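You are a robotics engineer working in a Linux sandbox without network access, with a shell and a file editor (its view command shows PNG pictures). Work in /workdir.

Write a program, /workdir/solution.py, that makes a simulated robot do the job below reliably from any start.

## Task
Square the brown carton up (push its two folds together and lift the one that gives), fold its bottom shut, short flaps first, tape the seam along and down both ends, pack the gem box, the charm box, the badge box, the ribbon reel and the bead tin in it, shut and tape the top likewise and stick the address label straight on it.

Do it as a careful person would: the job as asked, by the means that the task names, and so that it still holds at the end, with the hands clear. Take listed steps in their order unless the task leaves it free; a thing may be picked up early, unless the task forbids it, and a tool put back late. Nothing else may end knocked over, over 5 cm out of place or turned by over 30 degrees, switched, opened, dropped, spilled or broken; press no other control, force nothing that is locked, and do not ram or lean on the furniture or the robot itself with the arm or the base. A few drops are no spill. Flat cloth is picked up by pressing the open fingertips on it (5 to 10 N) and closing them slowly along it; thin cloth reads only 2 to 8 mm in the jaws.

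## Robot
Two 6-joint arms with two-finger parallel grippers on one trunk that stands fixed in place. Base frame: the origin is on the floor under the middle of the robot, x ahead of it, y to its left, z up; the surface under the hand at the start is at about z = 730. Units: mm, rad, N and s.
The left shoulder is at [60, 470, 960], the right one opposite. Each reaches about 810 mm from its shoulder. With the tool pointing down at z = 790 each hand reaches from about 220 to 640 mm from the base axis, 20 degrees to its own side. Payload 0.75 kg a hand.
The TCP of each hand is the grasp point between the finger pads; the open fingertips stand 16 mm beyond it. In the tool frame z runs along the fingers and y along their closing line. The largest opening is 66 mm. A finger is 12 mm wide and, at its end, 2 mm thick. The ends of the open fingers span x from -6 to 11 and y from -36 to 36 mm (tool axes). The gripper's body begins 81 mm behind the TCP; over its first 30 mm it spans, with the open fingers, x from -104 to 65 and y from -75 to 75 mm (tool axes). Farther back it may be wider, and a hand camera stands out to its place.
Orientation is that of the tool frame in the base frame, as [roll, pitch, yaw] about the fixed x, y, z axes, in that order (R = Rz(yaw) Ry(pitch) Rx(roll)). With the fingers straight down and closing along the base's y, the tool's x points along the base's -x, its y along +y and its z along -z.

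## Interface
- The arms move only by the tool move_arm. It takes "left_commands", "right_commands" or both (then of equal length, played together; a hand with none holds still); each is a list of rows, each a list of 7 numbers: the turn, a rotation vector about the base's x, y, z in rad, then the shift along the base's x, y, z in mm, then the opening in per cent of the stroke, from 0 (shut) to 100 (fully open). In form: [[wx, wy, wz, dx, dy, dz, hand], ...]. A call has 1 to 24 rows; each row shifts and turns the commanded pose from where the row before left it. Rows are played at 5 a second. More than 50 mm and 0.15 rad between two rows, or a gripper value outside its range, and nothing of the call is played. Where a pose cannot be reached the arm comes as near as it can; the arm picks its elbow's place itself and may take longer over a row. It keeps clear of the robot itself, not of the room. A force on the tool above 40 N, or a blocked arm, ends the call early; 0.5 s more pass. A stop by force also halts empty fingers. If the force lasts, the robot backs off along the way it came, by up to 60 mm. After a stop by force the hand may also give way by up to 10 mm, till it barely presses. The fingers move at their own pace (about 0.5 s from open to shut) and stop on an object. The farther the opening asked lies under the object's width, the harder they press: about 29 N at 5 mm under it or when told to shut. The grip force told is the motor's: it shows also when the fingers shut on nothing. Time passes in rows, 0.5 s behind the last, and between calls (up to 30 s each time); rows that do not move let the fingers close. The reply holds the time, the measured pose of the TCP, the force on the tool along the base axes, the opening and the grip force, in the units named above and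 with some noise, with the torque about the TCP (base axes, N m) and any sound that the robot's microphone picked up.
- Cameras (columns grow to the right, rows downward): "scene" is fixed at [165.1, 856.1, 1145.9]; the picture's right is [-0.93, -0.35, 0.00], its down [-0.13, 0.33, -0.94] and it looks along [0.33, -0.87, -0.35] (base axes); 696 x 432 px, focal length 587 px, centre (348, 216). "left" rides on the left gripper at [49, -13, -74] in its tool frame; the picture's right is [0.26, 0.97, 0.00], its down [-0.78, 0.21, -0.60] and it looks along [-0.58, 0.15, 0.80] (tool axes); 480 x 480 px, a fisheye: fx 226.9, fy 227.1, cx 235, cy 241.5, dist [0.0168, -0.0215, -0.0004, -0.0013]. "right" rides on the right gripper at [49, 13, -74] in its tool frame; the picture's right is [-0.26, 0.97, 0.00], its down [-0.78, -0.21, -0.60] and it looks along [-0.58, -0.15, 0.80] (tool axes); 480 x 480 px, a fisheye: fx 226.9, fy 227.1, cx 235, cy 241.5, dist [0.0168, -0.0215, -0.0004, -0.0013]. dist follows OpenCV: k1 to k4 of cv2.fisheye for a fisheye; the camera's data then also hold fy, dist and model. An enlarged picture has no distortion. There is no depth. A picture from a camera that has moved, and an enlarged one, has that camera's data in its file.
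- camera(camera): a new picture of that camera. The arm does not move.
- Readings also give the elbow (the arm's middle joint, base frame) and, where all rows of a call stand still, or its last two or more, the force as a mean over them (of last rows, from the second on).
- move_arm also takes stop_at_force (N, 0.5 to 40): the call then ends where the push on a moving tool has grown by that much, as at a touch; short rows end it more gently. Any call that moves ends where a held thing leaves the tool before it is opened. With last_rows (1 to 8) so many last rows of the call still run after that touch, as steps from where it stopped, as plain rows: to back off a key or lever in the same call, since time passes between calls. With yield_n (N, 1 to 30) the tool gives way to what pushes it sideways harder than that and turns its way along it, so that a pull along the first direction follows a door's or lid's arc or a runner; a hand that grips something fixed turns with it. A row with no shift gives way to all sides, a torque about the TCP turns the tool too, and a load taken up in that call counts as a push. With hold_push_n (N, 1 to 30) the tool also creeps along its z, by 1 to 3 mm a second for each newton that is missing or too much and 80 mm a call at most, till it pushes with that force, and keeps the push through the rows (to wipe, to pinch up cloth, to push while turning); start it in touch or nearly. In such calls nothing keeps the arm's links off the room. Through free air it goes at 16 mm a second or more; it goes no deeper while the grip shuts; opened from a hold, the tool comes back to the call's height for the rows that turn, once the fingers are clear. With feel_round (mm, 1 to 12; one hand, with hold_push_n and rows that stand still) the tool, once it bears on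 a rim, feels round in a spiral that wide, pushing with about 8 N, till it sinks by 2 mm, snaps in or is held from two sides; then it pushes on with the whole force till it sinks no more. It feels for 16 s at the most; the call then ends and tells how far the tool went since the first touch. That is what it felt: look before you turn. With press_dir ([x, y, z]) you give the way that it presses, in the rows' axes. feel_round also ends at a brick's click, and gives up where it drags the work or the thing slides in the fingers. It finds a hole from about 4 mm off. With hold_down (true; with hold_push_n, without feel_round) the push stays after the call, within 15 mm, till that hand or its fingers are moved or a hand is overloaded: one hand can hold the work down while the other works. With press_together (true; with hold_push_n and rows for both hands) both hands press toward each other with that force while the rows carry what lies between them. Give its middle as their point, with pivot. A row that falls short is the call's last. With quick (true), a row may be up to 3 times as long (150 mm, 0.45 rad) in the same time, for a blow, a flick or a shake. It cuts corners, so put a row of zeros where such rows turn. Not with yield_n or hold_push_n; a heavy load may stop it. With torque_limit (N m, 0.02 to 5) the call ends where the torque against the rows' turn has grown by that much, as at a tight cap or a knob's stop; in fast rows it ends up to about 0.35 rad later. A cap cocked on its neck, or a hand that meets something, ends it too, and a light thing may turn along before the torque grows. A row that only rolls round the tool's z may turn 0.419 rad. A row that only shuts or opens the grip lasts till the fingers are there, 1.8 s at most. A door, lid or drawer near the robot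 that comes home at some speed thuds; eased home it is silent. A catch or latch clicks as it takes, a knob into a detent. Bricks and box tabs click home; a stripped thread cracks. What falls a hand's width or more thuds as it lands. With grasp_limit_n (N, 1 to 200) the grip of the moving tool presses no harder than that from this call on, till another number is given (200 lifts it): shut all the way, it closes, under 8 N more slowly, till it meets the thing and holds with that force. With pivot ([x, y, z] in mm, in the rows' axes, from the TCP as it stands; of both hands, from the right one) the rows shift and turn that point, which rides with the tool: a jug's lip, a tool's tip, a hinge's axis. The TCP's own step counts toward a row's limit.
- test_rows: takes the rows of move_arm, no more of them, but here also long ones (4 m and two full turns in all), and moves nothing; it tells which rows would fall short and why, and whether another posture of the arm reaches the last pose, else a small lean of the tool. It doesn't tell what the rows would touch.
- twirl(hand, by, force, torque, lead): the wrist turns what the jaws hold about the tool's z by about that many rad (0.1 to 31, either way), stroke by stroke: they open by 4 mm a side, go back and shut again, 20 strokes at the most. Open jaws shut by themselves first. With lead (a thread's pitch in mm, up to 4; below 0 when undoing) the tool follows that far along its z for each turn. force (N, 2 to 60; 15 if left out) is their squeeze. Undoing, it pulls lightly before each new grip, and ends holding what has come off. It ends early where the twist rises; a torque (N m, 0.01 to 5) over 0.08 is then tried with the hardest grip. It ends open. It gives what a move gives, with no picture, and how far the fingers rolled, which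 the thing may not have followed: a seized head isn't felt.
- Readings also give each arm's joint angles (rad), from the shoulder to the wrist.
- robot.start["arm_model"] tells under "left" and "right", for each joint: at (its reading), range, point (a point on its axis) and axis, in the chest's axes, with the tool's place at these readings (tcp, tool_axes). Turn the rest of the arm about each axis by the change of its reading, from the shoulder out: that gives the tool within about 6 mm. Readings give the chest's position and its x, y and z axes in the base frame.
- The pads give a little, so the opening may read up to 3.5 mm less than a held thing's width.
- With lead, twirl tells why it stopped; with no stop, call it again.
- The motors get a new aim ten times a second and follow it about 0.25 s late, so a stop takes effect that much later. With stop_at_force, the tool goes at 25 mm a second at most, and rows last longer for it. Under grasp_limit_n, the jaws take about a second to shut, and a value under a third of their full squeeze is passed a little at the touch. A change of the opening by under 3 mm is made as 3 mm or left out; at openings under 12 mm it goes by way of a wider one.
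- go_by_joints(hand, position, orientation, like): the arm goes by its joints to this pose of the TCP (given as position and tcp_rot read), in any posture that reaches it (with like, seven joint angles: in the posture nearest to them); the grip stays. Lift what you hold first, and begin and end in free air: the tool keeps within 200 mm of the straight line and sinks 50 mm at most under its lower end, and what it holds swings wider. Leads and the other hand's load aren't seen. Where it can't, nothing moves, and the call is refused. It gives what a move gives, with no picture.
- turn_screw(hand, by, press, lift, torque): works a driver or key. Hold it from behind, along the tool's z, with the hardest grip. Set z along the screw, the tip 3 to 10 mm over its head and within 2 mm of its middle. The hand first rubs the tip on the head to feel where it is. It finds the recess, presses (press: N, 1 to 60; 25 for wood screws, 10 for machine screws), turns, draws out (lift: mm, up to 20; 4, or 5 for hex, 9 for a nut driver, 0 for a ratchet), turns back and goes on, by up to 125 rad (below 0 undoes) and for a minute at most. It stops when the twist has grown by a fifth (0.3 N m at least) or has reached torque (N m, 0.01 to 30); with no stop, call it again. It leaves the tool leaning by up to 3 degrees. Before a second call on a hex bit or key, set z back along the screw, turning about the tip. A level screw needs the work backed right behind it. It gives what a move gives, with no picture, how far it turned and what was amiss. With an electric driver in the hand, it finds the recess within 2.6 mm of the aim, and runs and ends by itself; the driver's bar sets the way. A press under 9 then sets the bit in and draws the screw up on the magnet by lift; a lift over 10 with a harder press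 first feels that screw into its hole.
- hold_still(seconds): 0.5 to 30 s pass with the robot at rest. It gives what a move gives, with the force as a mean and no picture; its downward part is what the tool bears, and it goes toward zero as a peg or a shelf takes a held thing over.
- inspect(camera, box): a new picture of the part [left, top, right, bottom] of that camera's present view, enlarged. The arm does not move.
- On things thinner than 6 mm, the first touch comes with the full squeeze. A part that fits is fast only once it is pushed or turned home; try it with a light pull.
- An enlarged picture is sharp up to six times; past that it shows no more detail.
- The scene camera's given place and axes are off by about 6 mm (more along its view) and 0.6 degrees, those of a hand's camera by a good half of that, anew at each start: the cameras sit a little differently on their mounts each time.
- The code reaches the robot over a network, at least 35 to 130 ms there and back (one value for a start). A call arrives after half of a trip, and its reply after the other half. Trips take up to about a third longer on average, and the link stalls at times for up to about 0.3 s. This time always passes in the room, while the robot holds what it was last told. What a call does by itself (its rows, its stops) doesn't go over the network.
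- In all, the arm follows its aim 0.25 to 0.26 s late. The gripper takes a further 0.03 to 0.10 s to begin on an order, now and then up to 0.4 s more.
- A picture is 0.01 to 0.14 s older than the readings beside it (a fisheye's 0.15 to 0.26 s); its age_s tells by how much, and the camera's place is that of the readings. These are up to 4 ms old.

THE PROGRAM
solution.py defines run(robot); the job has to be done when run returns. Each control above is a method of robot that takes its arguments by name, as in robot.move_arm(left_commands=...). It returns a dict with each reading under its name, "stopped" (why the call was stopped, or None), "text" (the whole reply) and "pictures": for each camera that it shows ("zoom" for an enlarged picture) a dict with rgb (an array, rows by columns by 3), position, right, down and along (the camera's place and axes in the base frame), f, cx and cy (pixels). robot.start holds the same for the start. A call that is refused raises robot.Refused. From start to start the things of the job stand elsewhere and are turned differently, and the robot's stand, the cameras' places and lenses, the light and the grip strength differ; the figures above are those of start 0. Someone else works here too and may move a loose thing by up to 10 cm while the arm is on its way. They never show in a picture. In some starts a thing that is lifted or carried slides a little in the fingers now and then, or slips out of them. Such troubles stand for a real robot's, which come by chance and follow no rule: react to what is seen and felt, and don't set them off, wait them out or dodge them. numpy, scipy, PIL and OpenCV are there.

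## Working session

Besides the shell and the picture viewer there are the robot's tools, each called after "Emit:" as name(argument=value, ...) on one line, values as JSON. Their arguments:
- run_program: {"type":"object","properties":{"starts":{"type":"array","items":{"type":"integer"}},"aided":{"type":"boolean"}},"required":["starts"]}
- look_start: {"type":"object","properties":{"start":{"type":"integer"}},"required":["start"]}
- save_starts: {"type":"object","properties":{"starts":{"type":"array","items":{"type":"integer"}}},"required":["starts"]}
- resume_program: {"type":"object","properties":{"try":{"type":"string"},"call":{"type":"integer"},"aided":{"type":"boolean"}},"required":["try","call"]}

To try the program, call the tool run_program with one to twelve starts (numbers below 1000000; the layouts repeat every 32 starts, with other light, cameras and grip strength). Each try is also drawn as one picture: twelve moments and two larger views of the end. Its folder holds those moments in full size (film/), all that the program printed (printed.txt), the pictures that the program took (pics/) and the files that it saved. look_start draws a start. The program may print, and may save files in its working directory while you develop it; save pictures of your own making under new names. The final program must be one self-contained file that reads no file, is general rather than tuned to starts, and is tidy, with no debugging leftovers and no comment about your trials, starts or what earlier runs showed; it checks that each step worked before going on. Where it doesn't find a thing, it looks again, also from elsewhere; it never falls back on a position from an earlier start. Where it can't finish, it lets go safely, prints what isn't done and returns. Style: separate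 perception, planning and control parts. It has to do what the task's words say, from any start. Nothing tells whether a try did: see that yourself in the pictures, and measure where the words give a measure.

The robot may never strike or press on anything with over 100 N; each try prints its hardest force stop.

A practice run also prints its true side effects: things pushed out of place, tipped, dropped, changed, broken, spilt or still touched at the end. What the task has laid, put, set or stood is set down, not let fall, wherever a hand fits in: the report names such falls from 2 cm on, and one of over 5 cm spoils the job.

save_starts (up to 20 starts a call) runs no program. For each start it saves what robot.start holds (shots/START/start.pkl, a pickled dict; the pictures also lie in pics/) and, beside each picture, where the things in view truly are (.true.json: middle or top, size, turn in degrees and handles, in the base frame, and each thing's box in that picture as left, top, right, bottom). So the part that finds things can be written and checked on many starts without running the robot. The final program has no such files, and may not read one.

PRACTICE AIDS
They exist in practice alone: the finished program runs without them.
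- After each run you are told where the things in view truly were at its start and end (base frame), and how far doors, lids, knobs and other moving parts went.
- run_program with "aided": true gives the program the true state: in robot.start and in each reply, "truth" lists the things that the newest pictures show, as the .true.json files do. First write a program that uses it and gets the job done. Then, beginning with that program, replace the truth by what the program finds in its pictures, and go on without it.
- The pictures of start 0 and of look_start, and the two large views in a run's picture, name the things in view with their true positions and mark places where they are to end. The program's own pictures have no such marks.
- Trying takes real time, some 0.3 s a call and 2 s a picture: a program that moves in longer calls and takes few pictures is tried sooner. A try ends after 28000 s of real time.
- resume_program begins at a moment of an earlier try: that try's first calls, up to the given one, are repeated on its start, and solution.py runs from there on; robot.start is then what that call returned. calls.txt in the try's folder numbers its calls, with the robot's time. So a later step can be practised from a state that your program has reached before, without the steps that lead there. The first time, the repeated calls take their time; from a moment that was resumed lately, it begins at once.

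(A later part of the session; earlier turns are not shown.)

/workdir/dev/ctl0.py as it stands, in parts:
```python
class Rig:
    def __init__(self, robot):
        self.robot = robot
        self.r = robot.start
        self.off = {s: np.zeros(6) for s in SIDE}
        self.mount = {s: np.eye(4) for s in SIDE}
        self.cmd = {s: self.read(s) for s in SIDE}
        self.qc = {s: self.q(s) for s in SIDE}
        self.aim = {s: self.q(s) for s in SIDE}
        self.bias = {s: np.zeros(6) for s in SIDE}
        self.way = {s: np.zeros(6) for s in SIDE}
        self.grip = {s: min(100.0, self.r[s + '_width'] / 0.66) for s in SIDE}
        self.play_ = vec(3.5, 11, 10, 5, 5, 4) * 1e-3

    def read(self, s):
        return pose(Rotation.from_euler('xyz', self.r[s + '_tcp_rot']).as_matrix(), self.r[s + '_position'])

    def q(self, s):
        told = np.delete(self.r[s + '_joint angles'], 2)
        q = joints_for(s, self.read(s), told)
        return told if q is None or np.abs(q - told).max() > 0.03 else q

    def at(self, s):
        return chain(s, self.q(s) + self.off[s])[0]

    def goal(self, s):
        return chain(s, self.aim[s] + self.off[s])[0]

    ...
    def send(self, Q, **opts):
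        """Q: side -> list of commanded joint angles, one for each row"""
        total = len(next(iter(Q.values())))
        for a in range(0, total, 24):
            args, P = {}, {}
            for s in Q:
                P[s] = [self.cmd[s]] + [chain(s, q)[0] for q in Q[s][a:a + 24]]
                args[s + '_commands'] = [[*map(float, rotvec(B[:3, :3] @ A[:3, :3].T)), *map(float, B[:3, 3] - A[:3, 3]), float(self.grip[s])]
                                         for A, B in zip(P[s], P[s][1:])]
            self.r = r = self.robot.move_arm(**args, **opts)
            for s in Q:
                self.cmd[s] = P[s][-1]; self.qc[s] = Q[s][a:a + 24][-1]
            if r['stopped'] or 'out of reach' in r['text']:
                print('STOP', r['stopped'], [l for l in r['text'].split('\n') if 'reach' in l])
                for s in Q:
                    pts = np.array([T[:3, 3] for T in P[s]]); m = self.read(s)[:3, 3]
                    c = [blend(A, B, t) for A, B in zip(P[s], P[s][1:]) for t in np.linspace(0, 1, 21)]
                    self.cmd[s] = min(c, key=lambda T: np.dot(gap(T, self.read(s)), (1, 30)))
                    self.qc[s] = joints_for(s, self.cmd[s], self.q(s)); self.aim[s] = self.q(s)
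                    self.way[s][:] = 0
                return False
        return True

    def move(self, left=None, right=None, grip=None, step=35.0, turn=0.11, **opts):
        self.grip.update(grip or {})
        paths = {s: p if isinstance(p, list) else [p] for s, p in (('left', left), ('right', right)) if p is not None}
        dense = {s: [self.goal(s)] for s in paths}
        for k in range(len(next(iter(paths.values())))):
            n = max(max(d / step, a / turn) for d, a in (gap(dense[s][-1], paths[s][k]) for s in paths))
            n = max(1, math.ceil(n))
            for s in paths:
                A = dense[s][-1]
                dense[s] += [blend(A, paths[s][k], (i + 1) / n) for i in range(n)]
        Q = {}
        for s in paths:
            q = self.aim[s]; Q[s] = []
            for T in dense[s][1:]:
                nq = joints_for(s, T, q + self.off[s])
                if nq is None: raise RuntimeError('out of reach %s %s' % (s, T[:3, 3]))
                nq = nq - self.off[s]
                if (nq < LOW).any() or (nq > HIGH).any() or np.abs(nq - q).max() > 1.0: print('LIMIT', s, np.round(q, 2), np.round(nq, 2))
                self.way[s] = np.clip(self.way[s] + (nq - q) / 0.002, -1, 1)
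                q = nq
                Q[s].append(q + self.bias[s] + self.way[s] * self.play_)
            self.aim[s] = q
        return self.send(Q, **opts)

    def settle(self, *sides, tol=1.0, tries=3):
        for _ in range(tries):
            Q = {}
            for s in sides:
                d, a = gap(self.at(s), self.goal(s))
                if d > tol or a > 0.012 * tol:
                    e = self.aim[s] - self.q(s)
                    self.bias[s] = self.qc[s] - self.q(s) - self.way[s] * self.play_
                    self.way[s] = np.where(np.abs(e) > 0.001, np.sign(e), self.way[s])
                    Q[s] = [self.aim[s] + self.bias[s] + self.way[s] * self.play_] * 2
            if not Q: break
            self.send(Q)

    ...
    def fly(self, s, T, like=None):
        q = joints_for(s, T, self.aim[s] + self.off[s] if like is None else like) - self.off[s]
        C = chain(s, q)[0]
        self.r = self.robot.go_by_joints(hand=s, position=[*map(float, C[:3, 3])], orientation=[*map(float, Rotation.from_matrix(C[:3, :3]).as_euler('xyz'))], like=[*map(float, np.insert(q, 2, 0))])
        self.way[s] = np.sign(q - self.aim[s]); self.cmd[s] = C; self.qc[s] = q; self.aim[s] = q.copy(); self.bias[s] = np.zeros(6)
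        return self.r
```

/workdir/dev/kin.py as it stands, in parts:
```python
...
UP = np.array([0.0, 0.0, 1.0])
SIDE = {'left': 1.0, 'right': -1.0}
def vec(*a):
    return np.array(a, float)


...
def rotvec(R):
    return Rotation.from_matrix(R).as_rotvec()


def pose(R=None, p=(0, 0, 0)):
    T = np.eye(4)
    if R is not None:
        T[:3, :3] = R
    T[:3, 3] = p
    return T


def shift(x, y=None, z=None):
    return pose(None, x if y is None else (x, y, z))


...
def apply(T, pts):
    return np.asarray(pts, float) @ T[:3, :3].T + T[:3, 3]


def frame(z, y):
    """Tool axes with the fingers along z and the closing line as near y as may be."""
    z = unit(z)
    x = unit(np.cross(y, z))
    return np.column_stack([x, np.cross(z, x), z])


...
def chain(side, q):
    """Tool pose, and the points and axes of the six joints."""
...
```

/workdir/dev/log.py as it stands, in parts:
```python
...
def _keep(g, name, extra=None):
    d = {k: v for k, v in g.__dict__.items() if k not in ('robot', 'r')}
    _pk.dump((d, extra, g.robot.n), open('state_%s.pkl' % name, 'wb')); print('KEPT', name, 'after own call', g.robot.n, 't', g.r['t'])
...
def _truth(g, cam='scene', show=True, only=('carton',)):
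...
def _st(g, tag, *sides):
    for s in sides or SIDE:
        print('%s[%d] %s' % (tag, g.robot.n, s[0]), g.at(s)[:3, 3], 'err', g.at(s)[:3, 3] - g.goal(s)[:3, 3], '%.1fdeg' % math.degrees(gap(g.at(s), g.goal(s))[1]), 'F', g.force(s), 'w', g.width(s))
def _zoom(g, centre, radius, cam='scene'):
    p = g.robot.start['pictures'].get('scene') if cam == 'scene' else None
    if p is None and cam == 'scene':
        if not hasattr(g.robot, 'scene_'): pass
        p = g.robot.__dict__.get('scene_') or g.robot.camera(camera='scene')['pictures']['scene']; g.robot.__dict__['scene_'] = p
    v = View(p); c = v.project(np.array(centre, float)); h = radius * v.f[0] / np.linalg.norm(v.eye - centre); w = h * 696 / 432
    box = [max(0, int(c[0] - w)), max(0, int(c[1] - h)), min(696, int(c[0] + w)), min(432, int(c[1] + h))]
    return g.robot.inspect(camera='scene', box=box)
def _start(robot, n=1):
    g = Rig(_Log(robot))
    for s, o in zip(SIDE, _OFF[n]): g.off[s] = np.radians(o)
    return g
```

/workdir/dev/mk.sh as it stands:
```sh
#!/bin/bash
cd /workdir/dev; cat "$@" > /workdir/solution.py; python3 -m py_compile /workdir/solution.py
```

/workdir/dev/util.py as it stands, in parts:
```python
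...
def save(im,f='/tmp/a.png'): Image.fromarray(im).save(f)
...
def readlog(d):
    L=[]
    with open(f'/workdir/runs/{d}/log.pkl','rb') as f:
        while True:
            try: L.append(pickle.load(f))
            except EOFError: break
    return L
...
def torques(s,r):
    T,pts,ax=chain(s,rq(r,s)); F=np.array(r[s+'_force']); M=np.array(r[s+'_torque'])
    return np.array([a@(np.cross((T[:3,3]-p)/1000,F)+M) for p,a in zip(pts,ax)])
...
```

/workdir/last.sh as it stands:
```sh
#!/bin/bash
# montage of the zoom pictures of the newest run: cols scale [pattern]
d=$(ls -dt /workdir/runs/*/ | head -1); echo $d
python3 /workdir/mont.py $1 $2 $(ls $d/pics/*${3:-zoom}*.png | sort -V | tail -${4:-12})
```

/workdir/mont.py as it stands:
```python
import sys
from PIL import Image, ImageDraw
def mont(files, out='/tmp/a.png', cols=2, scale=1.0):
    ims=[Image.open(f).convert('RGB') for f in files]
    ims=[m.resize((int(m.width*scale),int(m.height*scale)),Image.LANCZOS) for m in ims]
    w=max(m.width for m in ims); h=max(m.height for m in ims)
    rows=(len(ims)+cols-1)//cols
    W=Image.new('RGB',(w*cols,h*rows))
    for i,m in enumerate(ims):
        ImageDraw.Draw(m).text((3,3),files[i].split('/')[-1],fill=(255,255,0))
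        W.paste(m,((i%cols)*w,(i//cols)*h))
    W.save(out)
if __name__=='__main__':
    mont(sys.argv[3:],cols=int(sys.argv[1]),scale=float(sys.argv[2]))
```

```bash
cd /workdir; ./last.sh 3 0.6; head -22 $(ls -dt runs/*/ | head -1)printed.txt
```

```text
/workdir/runs/009_start1/
.0, 1208.8]
right_position: [351.2, -17.8, 1003.3]
right_tcp_rot: [-3.119, -0.016, -3.133]
right_force: [1.1, 2.5, -1.1]
right_torque: [0.06, -0.11, -0.03]
right_width: 66.0
right_finger_force: 0.1
right_joint angles: [0.998, 0.768, 0.0, 0.572, 0.002, 1.829, 0.99]
right_elbow: [195.8, -258.8, 1133.9]
chest position: [-0.1, 0.0, 959.8]
chest axes: [[1.0, 0.0, 0.0], [0.0, 1.0, 0.0], [0.0, 0.0, 1.0]]
fly [array([-3., -9., -2.,  4., -3.,  9.]), array([ -3., -31.,  -3.,   3.,   0.,   7.])] [array([-1.,  1.,  1.,  1., -1.,  1.]), array([-1., -1.,  1.,  1., -1.,  1.])]
fly[2] l [457.4 211.9 871.7] err [-2.6 -0.3 -4.9] 0.9deg F [-0.9  0.   3. ] w 66.0
fly[2] r [ 456.  -201.4  861.3] err [ -4.   -1.1 -15.7] 2.0deg F [11.2  6.1 -3.2] w 66.0
mv [array([ -3.,  -8., -10.,   8.,  -4., -11.]), array([-1., -7., -2.,  0., -6.,  5.])] [array([-1.,  1., -1.,  1., -1., -1.]), array([-1.,  1.,  1.,  1., -1., -1.])]
above[3] l [456.5 214.  757.3] err [-3.5  1.8 -9.3] 1.3deg F [-7.9  3.5  4.2] w 40.0
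above[3] r [ 452.9 -204.6  755.9] err [ -7.1  -4.3 -11.1] 1.7deg F [0.  1.1 3.5] w 40.0
set [array([ -4., -34.,  -9.,   6.,   1.,  -6.]), array([  3., -33., -13.,   6.,  -4.,  -1.])] [array([-1., -1., -1.,  1.,  1., -1.]), array([ 1., -1., -1., -1., -1.,  1.])]
above[4] l [459.  211.6 765.9] err [-1.  -0.7 -0.7] 0.4deg F [ 1.  -0.9 -6.9] w 40.0
above[4] r [ 462.6 -199.7  766.5] err [ 2.6  0.7 -0.5] 0.7deg F [-0.1 -0.2 -5.9] w 40.0
set [array([ -4., -32.,  -2.,  -5.,  -1.,   7.]), array([ -5., -31.,  -3.,   0.,  -0.,   0.])] [array([-1., -1.,  1., -1., -1.,  1.]), array([-1., -1.,  1.,  1.,  1., -1.])]
above[5] l [456.9 214.3 764.1] err [-3.1  2.  -2.4] 0.4deg F [ 9.2 -4.8 -6.4] w 40.0
```

View /tmp/a.png

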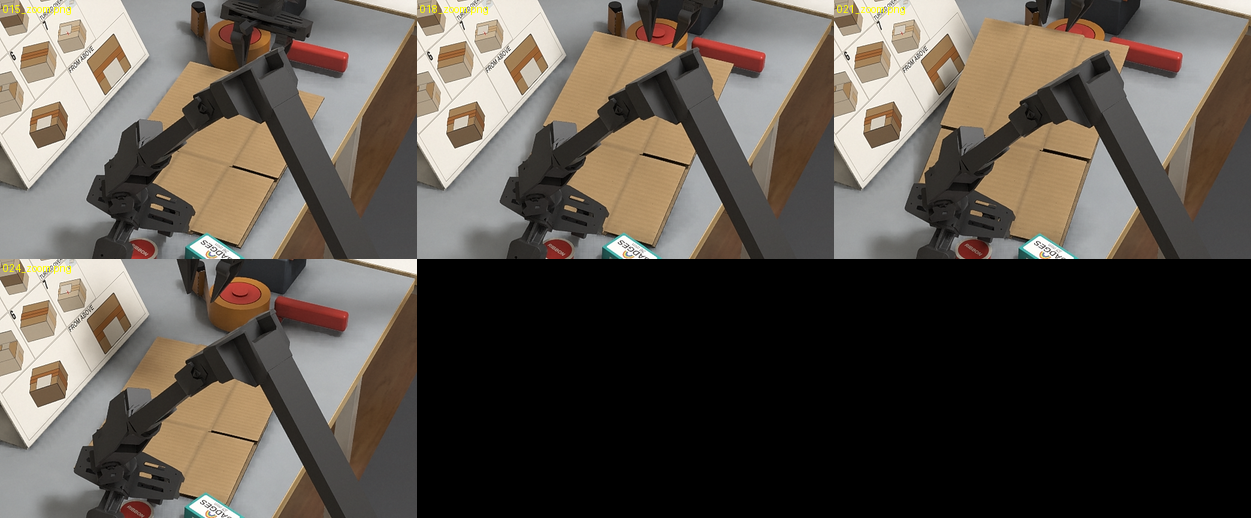

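```bash
cd /workdir/dev; cat > e3.py <<'E'

def tipat(R,tip,local=(0,0,16)): return pose(R,np.array(tip)-R@np.array(local))
def run(robot):
    g=_start(robot); rng=np.random.default_rng(0)
    s,c=math.sin,math.cos; rad=math.radians
    RL=frame((0,-s(rad(35)),-c(rad(35))),(-1,0,0)); RR=frame((0,s(rad(15)),-c(rad(15))),(1,0,0))
    L=lambda y,z: tipat(RL,(460,y,z),(-6,0,16)); R=lambda y,z: tipat(RR,(460,y,z),(-6,0,16))
    g.fly('left',L(208,860)); g.fly('right',R(-202,860))
    D=[]
    for k in range(120):
        Q={s_:[g.aim[s_]+np.clip(g.qc[s_]-g.aim[s_]+rng.normal(size=6)*rng.choice([0.003,0.008,0.02]),-0.04,0.04)]*2 for s_ in SIDE}
        g.send(Q); D.append([np.r_[g.qc[s_],g.q(s_)] for s_ in SIDE])
    np.save('steps.npy',np.array(D))
    g.fly('left',L(208,860)); g.fly('right',R(-202,860))
    for s_ in SIDE: g.bias[s_]=vec(0,-20,-6,0,0,0)*1e-3
    g.move(L(208,750),R(-202,750),grip={'left':60,'right':60})
    g.move(L(208,722),R(-202,722),step=10); _st(g,'touch'); print([apply(g.at(s),(-6,0,16)) for s in SIDE])
    zl=apply(g.at('left'),(-6,0,16))[2]+1; zr=apply(g.at('right'),(-6,0,16))[2]+1
    g.move(L(208,zl),R(-202,zr)); _st(g,'down')
    g.move(L(188,zl),R(-186,zr),step=4); _st(g,'in'); _truth(g)
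    g.move(L(186,zl),R(-184,zr+10),step=4); _st(g,'in'); _truth(g)
    _keep(g,'in')
    for f in (10,15,20,25,30):
        Z=[[0,0,0,0,0,0,60]]*12
        g.r=g.robot.move_arm(left_commands=Z,right_commands=Z,hold_push_n=f,press_together=True)
        _st(g,'press%d'%f); print(g.r['stopped'],g.r['text'].split('\n')[-2:]); T=_truth(g)
        if T['brown carton left wall']['now']>5: break
    _zoom(g,(460,50,780),200)
E
./mk.sh kin.py cam.py ctl0.py log.py e3.py
```

```text
(no output)
```

Emit:
run_program(starts=[1], aided=true)

```text
start 1: the program ran to its end; ended at 140 s after 136 calls; force stops 0; side effects: oc carton right is still touched; oc carton back is still touched; oc carton left is still touched; picture: runs/010_start1/film.png
truly, at the start (base frame, mm): brown carton middle [460.0, 80.0, 732.0], turned -90.0 degrees; gem box middle [380.0, 421.0, 744.0], turned -55.0 degrees; brown carton inside top [420.0, 80.0, 808.0], turned -90.0 degrees; charm box middle [486.0, 463.0, 745.0], turned 130.0 degrees; badge box middle [359.0, 238.0, 742.0], turned -20.0 degrees; ribbon reel middle [455.0, 284.0, 744.0], turned 162.0 degrees; bead tin middle [622.0, 427.0, 743.0], turned 68.0 degrees; address label middle [515.0, -440.0, 805.0], turned -90.0 degrees; brown carton back bottom flap middle [376.0, -70.0, 741.0], turned to 0.0 degrees (shut 90.0, open 0.0); brown carton back wall middle [460.0, -70.0, 741.0], turned to 178.0 degrees (shut 90.0, open 0.0); brown carton front bottom flap middle [376.0, 80.0, 732.0], turned to 0.0 degrees (shut 90.0, open 0.0); brown carton left bottom flap middle [380.0, 115.0, 738.0], turned to 0.0 degrees (shut 90.0, open 0.0); brown carton left wall middle [460.0, 115.0, 738.0], turned to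 2.0 degrees (shut 90.0, open 0.0); brown carton back top flap middle [544.0, -70.0, 741.0], turned to 0.0 degrees (shut 90.0, open 0.0); brown carton front top flap middle [544.0, 80.0, 732.0], turned to 0.0 degrees (shut 90.0, open 0.0); brown carton left top flap middle [540.0, 115.0, 738.0], turned to 0.0 degrees (shut 90.0, open 0.0)
truly, at the end (base frame, mm): brown carton middle [475.0, 81.0, 732.0], turned -90.0 degrees; gem box middle [380.0, 421.0, 744.0], turned -55.0 degrees; brown carton inside top [436.0, 80.0, 808.0], turned -90.0 degrees; charm box middle [486.0, 463.0, 745.0], turned 130.0 degrees; badge box middle [359.0, 238.0, 742.0], turned -20.0 degrees; ribbon reel middle [455.0, 284.0, 744.0], turned 162.0 degrees; bead tin middle [622.0, 427.0, 743.0], turned 68.0 degrees; address label middle [515.0, -440.0, 805.0], turned -90.0 degrees; brown carton left wall middle [475.0, 116.0, 742.0], turned to 5.1 degrees (shut 90.0, open 0.0); red tape gun middle [499.0, -281.0, 759.0], turned 2.0 degrees; brown carton left top flap middle [555.0, 117.0, 742.0], turned to 0.0 degrees (shut 90.0, open 0.0); brown carton back wall middle [476.0, -69.0, 749.0], turned to 174.9 degrees (shut 90.0, open 0.0); brown carton left bottom flap middle [395.0, 116.0, 742.0], turned to 0.0 degrees (shut 90.0, open 0.0); brown carton back top flap middle [560.0, -68.0, 749.0], turned to 0.0 degrees (shut 90.0, open 0.0); brown carton front top flap middle [559.0, 81.0, 732.0], turned to 0.0 degrees (shut 90.0, open 0.0); brown carton back bottom flap middle [393.0, -69.0, 749.0], turned to 0.0 degrees (shut 90.0, open 0.0)
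truly, parts that move: brown carton back bottom flap turns from 90 (shut) to 0 (open) degrees: 0 at the start, 0 to 0 on the way, 0 at the end; brown carton back wall turns from 90 (shut) to 0 (open) degrees: 178 at the start, 174.9 to 178 on the way, 174.9 at the end; brown carton front bottom flap turns from 90 (shut) to 0 (open) degrees: 0 at the start, 0 to 0 on the way, 0 at the end; brown carton left bottom flap turns from 90 (shut) to 0 (open) degrees: 0 at the start, 0 to 0 on the way, 0 at the end; brown carton left wall turns from 90 (shut) to 0 (open) degrees: 2 at the start, 2 to 5.1 on the way, 5.1 at the end; brown carton back top flap turns from 90 (shut) to 0 (open) degrees: 0 at the start, 0 to 0 on the way, 0 at the end; brown carton front top flap turns from 90 (shut) to 0 (open) degrees: 0 at the start, 0 to 0 on the way, 0 at the end; brown carton left top flap turns from 90 (shut) to 0 (open) degrees: 0 at the start, 0 to 0 on the way, 0 at the end
touch[126] l [462.5 212.  740.1] err [ 2.5 -0.3  1.5] 0.5deg F [-7.1  3.8  4.6] w 40.0
touch[126] r [ 461.6 -199.2  742.3] err [1.6 1.1 3.3] 0.6deg F [-8.3 -3.5  5.6] w 39.8
[array([462.6, 207.7, 723.6]), array([ 461.8, -200.8,  725.3])]
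down[127] l [460.1 212.7 740.2] err [ 0.1  0.4 -0.9] 0.6deg F [ 1.4 -0.3 -6.4] w 40.0
down[127] r [ 460.2 -200.1  743.7] err [0.2 0.3 0.4] 0.5deg F [ 6.1  4.2 -6.3] w 40.0
in[128] l [467.2 204.5 740.7] err [ 7.2 12.3 -0.4] 1.0deg F [-10.4  12.2   7.4] w 40.3
in[128] r [ 466.  -195.5  744. ] err [  6.  -11.1   0.7] 0.9deg F [-8.8 -9.9  6.5] w 40.0
  truth[129]: brown carton [461.  83. 732.] yaw -90.0 tilt 0; LW=2 LTF=0 BW=178 LBF=0 BTF=0 FTF=0 BBF=0
in[130] l [469.  203.6 741. ] err [ 9.  13.4 -0.1] 1.1deg F [-9.3 10.6  8.3] w 40.3
in[130] r [ 463.7 -196.1  747.9] err [  3.7 -13.7  -5.4] 1.3deg F [-0.4 -5.4 -7.4] w 40.0
  truth[131]: brown carton [464.  82. 732.] yaw -90.0 tilt 0; LW=2 LTF=0 BW=178 LBF=0 FTF=0 BBF=0 BTF=0
KEPT in after own call 131 t 133.9
press10[132] l [474.7 202.7 741. ] err [14.7 12.5 -0.1] 1.8deg F [-9.9 16.2  8.1] w 40.1
press10[132] r [ 471.  -196.5  752.5] err [ 11.  -14.1  -0.9] 1.6deg F [ -8.9 -17.1   0.7] w 40.0
None ['chest position: [-0.2, 0.0, 959.8]', 'chest axes: [[1.0, 0.0, 0.0001], [0.0, 1.0, 0.0], [-0.0001, 0.0, 1.0]]']
  truth[133]: brown carton [471.  81. 734.] yaw -89.0 tilt 1; LW=2 LTF=0 BW=178 LBF=0 BBF=0 FTF=0 BTF=0
press15[134] l [479.5 202.5 740.9] err [19.5 12.2 -0.2] 2.5deg F [-11.5  19.5   7.8] w 40.3
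press15[134] r [ 476.8 -196.6  753.7] err [ 16.8 -14.3   0.4] 2.2deg F [-12.1 -21.3   4. ] w 40.0
None ['chest position: [-0.2, 0.0, 959.8]', 'chest axes: [[1.0, 0.0, 0.0001], [0.0, 1.0, 0.0], [-0.0001, 0.0, 1.0]]']
  truth[135]: brown carton [475.  81. 732.] yaw -90.0 tilt 0; LW=5 LTF=0 BW=175 LBF=0 BTF=0 FTF=0 BBF=0
```

```bash
cd /workdir; head -14 $(ls -dt runs/*/ | head -1)printed.txt
```

```text
touch[126] l [462.5 212.  740.1] err [ 2.5 -0.3  1.5] 0.5deg F [-7.1  3.8  4.6] w 40.0
touch[126] r [ 461.6 -199.2  742.3] err [1.6 1.1 3.3] 0.6deg F [-8.3 -3.5  5.6] w 39.8
[array([462.6, 207.7, 723.6]), array([ 461.8, -200.8,  725.3])]
down[127] l [460.1 212.7 740.2] err [ 0.1  0.4 -0.9] 0.6deg F [ 1.4 -0.3 -6.4] w 40.0
down[127] r [ 460.2 -200.1  743.7] err [0.2 0.3 0.4] 0.5deg F [ 6.1  4.2 -6.3] w 40.0
in[128] l [467.2 204.5 740.7] err [ 7.2 12.3 -0.4] 1.0deg F [-10.4  12.2   7.4] w 40.3
in[128] r [ 466.  -195.5  744. ] err [  6.  -11.1   0.7] 0.9deg F [-8.8 -9.9  6.5] w 40.0
  truth[129]: brown carton [461.  83. 732.] yaw -90.0 tilt 0; LW=2 LTF=0 BW=178 LBF=0 BTF=0 FTF=0 BBF=0
in[130] l [469.  203.6 741. ] err [ 9.  13.4 -0.1] 1.1deg F [-9.3 10.6  8.3] w 40.3
in[130] r [ 463.7 -196.1  747.9] err [  3.7 -13.7  -5.4] 1.3deg F [-0.4 -5.4 -7.4] w 40.0
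  truth[131]: brown carton [464.  82. 732.] yaw -90.0 tilt 0; LW=2 LTF=0 BW=178 LBF=0 FTF=0 BBF=0 BTF=0
KEPT in after own call 131 t 133.9
press10[132] l [474.7 202.7 741. ] err [14.7 12.5 -0.1] 1.8deg F [-9.9 16.2  8.1] w 40.1
press10[132] r [ 471.  -196.5  752.5] err [ 11.  -14.1  -0.9] 1.6deg F [ -8.9 -17.1   0.7] w 40.0
```

```bash
cd /workdir/dev; cat > t6.py <<'E'
from util import *
np.set_printoptions(precision=2,suppress=True,linewidth=200)
D=np.load('/workdir/runs/010_start1/steps.npy'); L=readlog('010_start1')[3:123]
for i,s in enumerate(SIDE):
    c=D[:,i,:6];q=D[:,i,6:]; e=(c-q)
    tau=np.array([torques(s,r[3]) for r in L])
    FM=np.array([np.r_[r[3][s+'_force'],r[3][s+'_torque'],1] for r in L])
    for j in range(6):
        k=np.polyfit(e[:,j],tau[:,j],1)
        w=np.linalg.lstsq(FM,e[:,j],rcond=None)[0]
        # play model with soft part
        def sim(x):
            mid,half,soft=x; p=q[0,j];out=[]
            for n in range(1,len(c)):
                p=q[n-1,j]+soft*(c[n,j]-c[n-1,j]); p=np.clip(p,c[n,j]-mid-half,c[n,j]-mid+half); out.append(p-q[n,j])
            return np.array(out)*1000
        o=least_squares(sim,[e[:,j].mean(),e[:,j].std(),0.1],x_scale=[.01,.01,.1])
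        print(s,j,'K %.0f res %.2f'%(k[0],(tau[:,j]-np.polyval(k,e[:,j])).std()),'| e std %.1f, from FM %.1f'%(e[:,j].std()*1e3,(FM@w-e[:,j]).std()*1e3),'| mid %.1f half %.1f soft %.2f rms %.1f'%(o.x[0]*1e3,o.x[1]*1e3,o.x[2],o.fun.std()))
j=2;print(np.c_[np.diff(c[:,j]),np.diff(q[:,j]),e[1:,j]][:24].T*1000)
E
python3 t6.py
```

```text
left 0 K -52 res 0.54 | e std 3.9, from FM 2.9 | mid 0.3 half 4.6 soft -0.03 rms 1.1
left 1 K -113 res 0.67 | e std 9.0, from FM 2.5 | mid -17.8 half 12.5 soft -0.01 rms 1.5
left 2 K -167 res 1.17 | e std 5.5, from FM 3.7 | mid -9.9 half 6.6 soft 0.11 rms 2.5
left 3 K -16 res 0.29 | e std 3.2, from FM 3.0 | mid 3.1 half 2.0 soft 0.19 rms 2.8
left 4 K -73 res 0.83 | e std 3.9, from FM 3.4 | mid 0.7 half 2.5 soft -0.04 rms 3.3
left 5 K -13 res 0.08 | e std 5.3, from FM 3.8 | mid -0.3 half 5.7 soft 0.09 rms 3.1
right 0 K -73 res 0.41 | e std 3.5, from FM 2.8 | mid -0.4 half 3.8 soft -0.03 rms 1.5
right 1 K -80 res 0.79 | e std 9.2, from FM 2.5 | mid -19.1 half 13.1 soft 0.01 rms 1.5
right 2 K -248 res 1.30 | e std 5.1, from FM 3.4 | mid -9.3 half 6.2 soft -0.02 rms 2.3
right 3 K -14 res 0.20 | e std 3.8, from FM 3.3 | mid 1.6 half 3.2 soft 0.29 rms 2.9
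right 4 K -55 res 1.12 | e std 3.7, from FM 3.5 | mid -1.0 half 2.3 soft 0.26 rms 3.3
right 5 K -8 res 0.08 | e std 5.3, from FM 3.9 | mid 0.9 half 5.1 soft 0.35 rms 3.5
[[ -5.32   1.07  36.03  -3.51  21.86   0.     0.     0.    -4.27   4.27  -2.55  -0.15 -38.7  -10.46   6.45 -11.22  -5.6   -3.91 -13.35  -0.5    0.    11.25   1.11  -1.67]
 [ -7.7    0.01  30.29   1.08  13.73   1.16   0.67  -0.28   0.8   -0.42  -0.82   0.23 -30.93  -9.8   -1.97  -4.13  -4.87  -7.63  -5.37  -4.41  -0.19   0.42  -0.76   1.35]
 [-12.81 -11.76  -6.01 -10.61  -2.48  -3.65  -4.32  -4.04  -9.1   -4.42  -6.15  -6.53 -14.3  -14.97  -6.55 -13.64 -14.37 -10.65 -18.63 -14.73 -14.54  -3.71  -1.85  -4.87]]
```

```bash
cd /workdir/dev; python3 - <<'E'
s=open('ctl0.py').read()
s=s.replace("vec(3.5, 11, 10, 5, 5, 4)","vec(4, 12, 6, 2.5, 2.5, 4.5)")
s=s.replace("def move(self, left=None, right=None, grip=None, step=35.0, turn=0.11, **opts):","def move(self, left=None, right=None, grip=None, step=35.0, turn=0.11, push=None, **opts):")
s=s.replace("""        Q = {}
        for s in paths:
            q = self.aim[s]; Q[s] = []
            for T in dense[s][1:]:""","""        Q = {}
        for s in paths:
            q = self.aim[s]; Q[s] = []
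            f0 = self.push[s]; f1 = np.array((push or {}).get(s, (0, 0, 0)), float); self.push[s] = f1
            for i, T in enumerate(dense[s][1:]):
                f = f0 + (f1 - f0) * (i + 1) / (len(dense[s]) - 1)""")
s=s.replace("Q[s].append(q + self.bias[s] + self.way[s] * self.play_)","Q[s].append(q + self.bias[s] + self.way[s] * self.play_ + self.lean(s, q, f))")
s=s.replace("self.way = {","self.push = {s: np.zeros(3) for s in SIDE}\n        self.way = {",1)
s=s.replace("self.bias[s] = self.qc[s] - self.q(s) - self.way[s] * self.play_","self.bias[s] = self.qc[s] - self.q(s) - self.way[s] * self.play_ - self.lean(s, self.aim[s], self.push[s])")
s=s.replace("Q[s] = [self.aim[s] + self.bias[s] + self.way[s] * self.play_] * 2","Q[s] = [self.aim[s] + self.bias[s] + self.way[s] * self.play_ + self.lean(s, self.aim[s], self.push[s])] * 2")
s=s.replace("self.bias[s] = np.zeros(6)\n        return self.r","self.bias[s] = np.zeros(6); self.push[s] = np.zeros(3)\n        return self.r")
s=s.replace("self.way[s][:] = 0","self.way[s][:] = 0; self.push[s] = np.zeros(3)")
s=s.replace("""            args, P = {}, {}""","""            args, P = {}, {}""")
s+='''
    def lean(self, s, q, f):
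        T, pts, ax = chain(s, q)
        tau = np.einsum('ij,ij->i', ax, np.cross((T[:3, 3] - pts) / 1000, f))
        w = (pts[3] - pts[1]) / 1000; e = (pts[3] - pts[2]) / 1000; h = (T[:3, 3] - pts[3]) / 1000
        u = np.cross(ax[1], UP)
        sag = vec(0, -0.040 * (w + 0.3 * h) @ u, -0.030 * (e + 0.3 * h) @ u, 0, 0, 0)
        return tau / vec(60, 300, 250, 40, 50, 10) + sag
'''
open('ctl0.py','w').write(s)
E
cat > e3.py <<'E'

def tipat(R,tip,local=(0,0,16)): return pose(R,np.array(tip)-R@np.array(local))
def run(robot):
    g=_start(robot)
    s,c=math.sin,math.cos; rad=math.radians
    RL=frame((0,-s(rad(35)),-c(rad(35))),(-1,0,0)); RR=frame((0,s(rad(15)),-c(rad(15))),(1,0,0))
    L=lambda y,z: tipat(RL,(460,y,z),(-6,0,16)); R=lambda y,z: tipat(RR,(460,y,z),(-6,0,16))
    g.fly('left',L(212,860)); g.fly('right',R(-205,860))
    zl,zr=725,726
    g.move(L(212,750),R(-205,750),grip={'left':60,'right':60})
    g.move(L(212,zl),R(-205,zr),step=10); _st(g,'down')
    P=lambda f:{'left':(0,-f,-2),'right':(0,f,0)}
    g.move(L(196,zl),R(-192,zr),step=4,push=P(5)); _st(g,'in')
    g.move([L(196,zl)]*4,[R(-192,zr)]*4,push=P(18)); _st(g,'in'); _truth(g)
    for a0,a1,f in ((2,8,18),(8,20,8),(20,45,4),(45,75,2),(75,95,2)):
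        A=np.linspace(a0,a1,8)[1:]
        g.move([L(196,zl)]*7,[R(-192+150*(1-c(rad(a))),zr+150*s(rad(a))-5-a/15) for a in A],push=P(f)); _st(g,'arc%d'%a1); _truth(g)
        if a1>20:_zoom(g,(460,50,780),200)
    _keep(g,'squared')
    g.move(right=shift(0,-60,20)@g.goal('right'),step=10); _truth(g)
    g.robot.hold_still(seconds=10); _truth(g)
    _zoom(g,(460,50,780),200)
E
./mk.sh kin.py cam.py ctl0.py log.py e3.py
```

```text
(no output)
```

Emit:
run_program(starts=[1], aided=true)

```text
start 1: the program ran to its end; ended at 34 s after 25 calls; force stops 0; side effects: none; picture: runs/011_start1/film.png
truly, at the start (base frame, mm): brown carton middle [460.0, 80.0, 732.0], turned -90.0 degrees; gem box middle [380.0, 421.0, 744.0], turned -55.0 degrees; brown carton inside top [420.0, 80.0, 808.0], turned -90.0 degrees; charm box middle [486.0, 463.0, 745.0], turned 130.0 degrees; badge box middle [359.0, 238.0, 742.0], turned -20.0 degrees; ribbon reel middle [455.0, 284.0, 744.0], turned 162.0 degrees; bead tin middle [622.0, 427.0, 743.0], turned 68.0 degrees; address label middle [515.0, -440.0, 805.0], turned -90.0 degrees; brown carton back bottom flap middle [376.0, -70.0, 741.0], turned to 0.0 degrees (shut 90.0, open 0.0); brown carton back wall middle [460.0, -70.0, 741.0], turned to 178.0 degrees (shut 90.0, open 0.0); brown carton front bottom flap middle [376.0, 80.0, 732.0], turned to 0.0 degrees (shut 90.0, open 0.0); brown carton left bottom flap middle [380.0, 115.0, 738.0], turned to 0.0 degrees (shut 90.0, open 0.0); brown carton left wall middle [460.0, 115.0, 738.0], turned to 2.0 degrees (shut 90.0, open 0.0); brown carton back top flap middle [544.0, -70.0, 741.0], turned to 0.0 degrees (shut 90.0, open 0.0);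 brown carton front top flap middle [544.0, 80.0, 732.0], turned to 0.0 degrees (shut 90.0, open 0.0); brown carton left top flap middle [540.0, 115.0, 738.0], turned to 0.0 degrees (shut 90.0, open 0.0)
truly, at the end (base frame, mm): brown carton middle [450.0, 54.0, 732.0], turned -85.0 degrees; gem box middle [380.0, 421.0, 744.0], turned -55.0 degrees; brown carton inside top [411.0, 51.0, 808.0], turned -85.0 degrees; charm box middle [486.0, 463.0, 745.0], turned 130.0 degrees; badge box middle [359.0, 238.0, 742.0], turned -20.0 degrees; ribbon reel middle [455.0, 284.0, 744.0], turned 162.0 degrees; bead tin middle [622.0, 427.0, 743.0], turned 68.0 degrees; address label middle [515.0, -440.0, 805.0], turned -90.0 degrees; brown carton left wall middle [447.0, 89.0, 738.0], turned to 2.0 degrees (shut 90.0, open 0.0); brown carton left top flap middle [527.0, 96.0, 738.0], turned to 0.0 degrees (shut 90.0, open 0.0); brown carton back wall middle [462.0, -95.0, 741.0], turned to 178.0 degrees (shut 90.0, open 0.0); brown carton left bottom flap middle [368.0, 83.0, 738.0], turned to 0.0 degrees (shut 90.0, open 0.0); brown carton front top flap middle [534.0, 61.0, 732.0], turned to 0.0 degrees (shut 90.0, open 0.0); brown carton back top flap middle [546.0, -88.0, 741.0], turned to 0.0 degrees (shut 90.0, open 0.0); brown carton back bottom flap middle [378.0, -102.0, 741.0], turned to 0.0 degrees (shut 90.0, open 0.0); brown carton front bottom flap middle [366.0, 48.0, 732.0], turned to 0.0 degrees (shut 90.0, open 0.0)
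truly, parts that move: brown carton back bottom flap turns from 90 (shut) to 0 (open) degrees: 0 at the start, 0 to 0 on the way, 0 at the end; brown carton back wall turns from 90 (shut) to 0 (open) degrees: 178 at the start, 178 to 178 on the way, 178 at the end; brown carton front bottom flap turns from 90 (shut) to 0 (open) degrees: 0 at the start, 0 to 0 on the way, 0 at the end; brown carton left bottom flap turns from 90 (shut) to 0 (open) degrees: 0 at the start, 0 to 0 on the way, 0 at the end; brown carton left wall turns from 90 (shut) to 0 (open) degrees: 2 at the start, 2 to 2 on the way, 2 at the end; brown carton back top flap turns from 90 (shut) to 0 (open) degrees: 0 at the start, 0 to 0 on the way, 0 at the end; brown carton front top flap turns from 90 (shut) to 0 (open) degrees: 0 at the start, 0 to 0 on the way, 0 at the end; brown carton left top flap turns from 90 (shut) to 0 (open) degrees: 0 at the start, 0 to 0 on the way, 0 at the end
down[4] l [459.4 218.4 741. ] err [-0.6  2.1 -0.6] 0.4deg F [-6.8  2.6  4.8] w 40.0
down[4] r [ 460.  -201.7  745.8] err [-0.   1.7  2.8] 0.3deg F [-9.2 -2.6  6.9] w 39.6
in[5] l [461.1 207.2 740.2] err [ 1.1  6.9 -1.4] 0.6deg F [-10.2  14.1   8.2] w 40.0
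in[5] r [ 457.7 -192.3  740. ] err [-2.3 -1.9 -3. ] 0.7deg F [ -9.7 -14.3   4. ] w 40.0
STOP stopped in row 4 (left hand): the arm was blocked (hand on something outside); the commanded pose is now the measured one []
in[6] l [461.5 207.  740.4] err [0. 0. 0.] 0.0deg F [-5.5  2.7  2.4] w 40.0
in[6] r [ 457.8 -192.7  739.8] err [0. 0. 0.] 0.0deg F [ 0.8  1.1 -0.3] w 40.0
  truth[7]: brown carton [461.  86. 732.] yaw -89.0 tilt 0; LW=2 LTF=0 BW=178 LBF=0 BBF=0 FTF=0 BTF=0
arc8[8] l [440.6 173.3 744. ] err [-19.4 -27.    2.4] 2.9deg F [ 7.5 -3.  -6. ] w 40.0
arc8[8] r [ 434.9 -150.3  764.7] err [-25.1  38.6   6.4] 3.9deg F [ 3.6  2.2 -5.9] w 40.0
  truth[9]: brown carton [450.  54. 732.] yaw -85.0 tilt 0; BW=178 BBF=0 LW=2 LTF=0 LBF=0 BTF=0 FTF=0 FBF=0
arc20[10] l [453.8 197.1 741.6] err [-6.2 -3.1  0.1] 1.0deg F [-4.2  0.6 -1.5] w 40.0
arc20[10] r [ 447.3 -171.3  788.9] err [-12.7  10.    0.9] 1.8deg F [-0.4  0.8 -5.5] w 40.0
  truth[11]: brown carton [450.  54. 732.] yaw -85.0 tilt 0; BW=178 BBF=0 LW=2 LTF=0 BTF=0 LBF=0 FTF=0
arc45[12] l [461.8 207.9 741.2] err [ 1.8  7.6 -0.3] 0.5deg F [-0.2 -0.7 -0.6] w 40.0
arc45[12] r [ 457.1 -152.9  840.8] err [-2.9 -6.5 -0.3] 0.6deg F [-0.1  0.  -6. ] w 40.0
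  truth[13]: brown carton [450.  54. 732.] yaw -85.0 tilt 0; BW=178 LW=2 LTF=0 BBF=0 BTF=0 LBF=0 FTF=0
arc75[15] l [465.1 214.2 740.8] err [ 5.1 13.9 -0.8] 1.1deg F [-1.1 -0.2  0.3] w 40.0
arc75[15] r [459.3 -92.  876. ] err [ -0.7 -12.8  -1.9] 0.7deg F [-10.1  -8.8  -0.7] w 40.0
  truth[16]: brown carton [450.  54. 732.] yaw -85.0 tilt 0; LW=2 LTF=0 BW=178 BBF=0 BTF=0 LBF=0 FTF=0 FBF=0
arc95[18] l [465.5 214.6 740.9] err [ 5.5 14.4 -0.7] 1.2deg F [-2.5  1.3  1. ] w 40.0
arc95[18] r [460.4 -40.8 881.1] err [  0.4 -13.5  -0. ] 0.8deg F [-12.1 -11.9   0. ] w 40.0
  truth[19]: brown carton [450.  54. 732.] yaw -85.0 tilt 0; LW=2 LTF=0 BW=178 LBF=0 FTF=0 BTF=0 BBF=0 FBF=0
KEPT squared after own call 20 t 20.8
  truth[22]: brown carton [450.  54. 732.] yaw -85.0 tilt 0; LW=2 LTF=0 BW=178 LBF=0 FTF=0 BTF=0 BBF=0 FBF=0
  truth[24]: brown carton [450.  54. 732.] yaw -85.0 tilt 0; LW=2 LTF=0 BW=178 LBF=0 FTF=0 BTF=0 BBF=0 FBF=0
```

```bash
cd /workdir; ./last.sh 2 0.7; head -9 $(ls -dt runs/*/ | head -1)printed.txt
```

```text
/workdir/runs/011_start1/
down[4] l [459.4 218.4 741. ] err [-0.6  2.1 -0.6] 0.4deg F [-6.8  2.6  4.8] w 40.0
down[4] r [ 460.  -201.7  745.8] err [-0.   1.7  2.8] 0.3deg F [-9.2 -2.6  6.9] w 39.6
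in[5] l [461.1 207.2 740.2] err [ 1.1  6.9 -1.4] 0.6deg F [-10.2  14.1   8.2] w 40.0
in[5] r [ 457.7 -192.3  740. ] err [-2.3 -1.9 -3. ] 0.7deg F [ -9.7 -14.3   4. ] w 40.0
STOP stopped in row 4 (left hand): the arm was blocked (hand on something outside); the commanded pose is now the measured one []
in[6] l [461.5 207.  740.4] err [0. 0. 0.] 0.0deg F [-5.5  2.7  2.4] w 40.0
in[6] r [ 457.8 -192.7  739.8] err [0. 0. 0.] 0.0deg F [ 0.8  1.1 -0.3] w 40.0
  truth[7]: brown carton [461.  86. 732.] yaw -89.0 tilt 0; LW=2 LTF=0 BW=178 LBF=0 BBF=0 FTF=0 BTF=0
arc8[8] l [440.6 173.3 744. ] err [-19.4 -27.    2.4] 2.9deg F [ 7.5 -3.  -6. ] w 40.0
```

View /tmp/a.png

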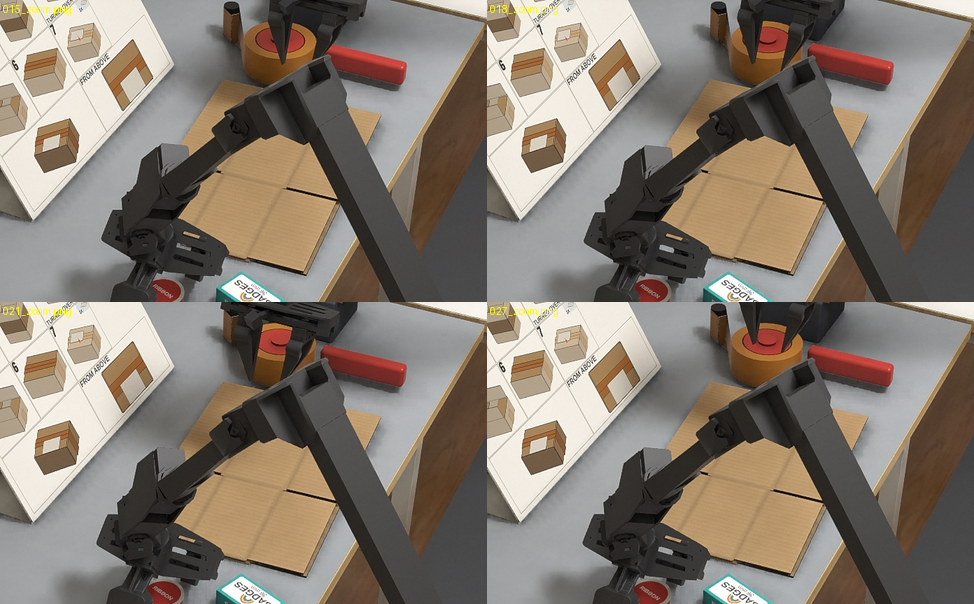

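```bash
cd /workdir/dev; cat >> ctl0.py <<'E'

    def rows(self, s, poses):
        P = [self.goal(s)] + poses
        return [[*map(float, rotvec(B[:3, :3] @ A[:3, :3].T)), *map(float, B[:3, 3] - A[:3, 3]), float(self.grip[s])] for A, B in zip(P, P[1:])]

    def adopt(self, s, push=(0, 0, 0)):
        """Take the measured pose as the aim, where the commanded pose is not known."""
        self.aim[s] = self.q(s); self.push[s] = np.array(push, float); self.way[s] = np.zeros(6)
        self.qc[s] = self.aim[s] + self.bias[s] + self.lean(s, self.aim[s], self.push[s]); self.cmd[s] = chain(s, self.qc[s])[0]

    def raw(self, left=None, right=None, **opts):
        args = {s + '_commands': [[*map(float, (r if len(r) == 6 else (0, 0, 0, *r))), float(self.grip[s])] for r in R] for s, R in (('left', left), ('right', right)) if R is not None}
        self.r = self.robot.move_arm(**args, **opts)
        extra = [l for l in self.r['text'].split('\n') if not l.startswith(('left_', 'right_', 't:', 'chest')) and 'joints allow' not in l]
        if extra: print('   >', extra)
        return self.r
E
cat > e3.py <<'E'

def tipat(R,tip,local=(0,0,16)): return pose(R,np.array(tip)-R@np.array(local))
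def run(robot):
    g=_start(robot)
    s,c=math.sin,math.cos; rad=math.radians
    RL=frame((0,-s(rad(35)),-c(rad(35))),(-1,0,0)); RR=frame((0,s(rad(15)),-c(rad(15))),(1,0,0))
    L=lambda y,z: tipat(RL,(460,y,z),(-6,0,16)); R=lambda y,z: tipat(RR,(460,y,z),(-6,0,16))
    g.fly('left',L(212,860)); g.fly('right',R(-205,860))
    zl,zr=725,726
    g.move(L(212,750),R(-205,750),grip={'left':60,'right':60})
    g.move(L(212,zl),R(-205,zr),step=10); _st(g,'down')
    g.move(L(194,zl),R(-190,zr),step=4); _st(g,'in')
    Z=(0,0,0)
    g.raw([Z]*16,[Z]*8+[(0,0,2.5)]*8,hold_push_n=16,press_together=True); _st(g,'p16'); _truth(g)
    g.raw([Z]*8,[(0,1,4)]*8,hold_push_n=6,press_together=True); _st(g,'p6'); _truth(g)
    g.raw([Z]*8,[(0,2,3)]*8,hold_push_n=2,press_together=True); _st(g,'p2'); T=_truth(g)
    _zoom(g,(460,50,780),200)
    g.adopt('left'); g.adopt('right')
    a0=T['brown carton left wall']['now']; T0=g.goal('right'); TL=g.goal('left')
    arc=lambda a: vec(0,-150*c(rad(a)),150*s(rad(a)))
    for a1,a2 in ((a0,60),(60,90),(90,100)):
        A=np.linspace(a1,a2,8)[1:]
        g.move([TL]*7,[shift(arc(a)-arc(a0)-(0,0,(a-a0)/12))@T0 for a in A]); _st(g,'arc%d'%a2); _truth(g)
        _zoom(g,(460,50,780),200)
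    _keep(g,'squared')
    g.move(right=shift(0,-60,20)@g.goal('right'),step=10); _truth(g)
    g.robot.hold_still(seconds=10); _truth(g)
    _zoom(g,(460,50,780),200)
E
./mk.sh kin.py cam.py ctl0.py log.py e3.py
```

```text
(no output)
```

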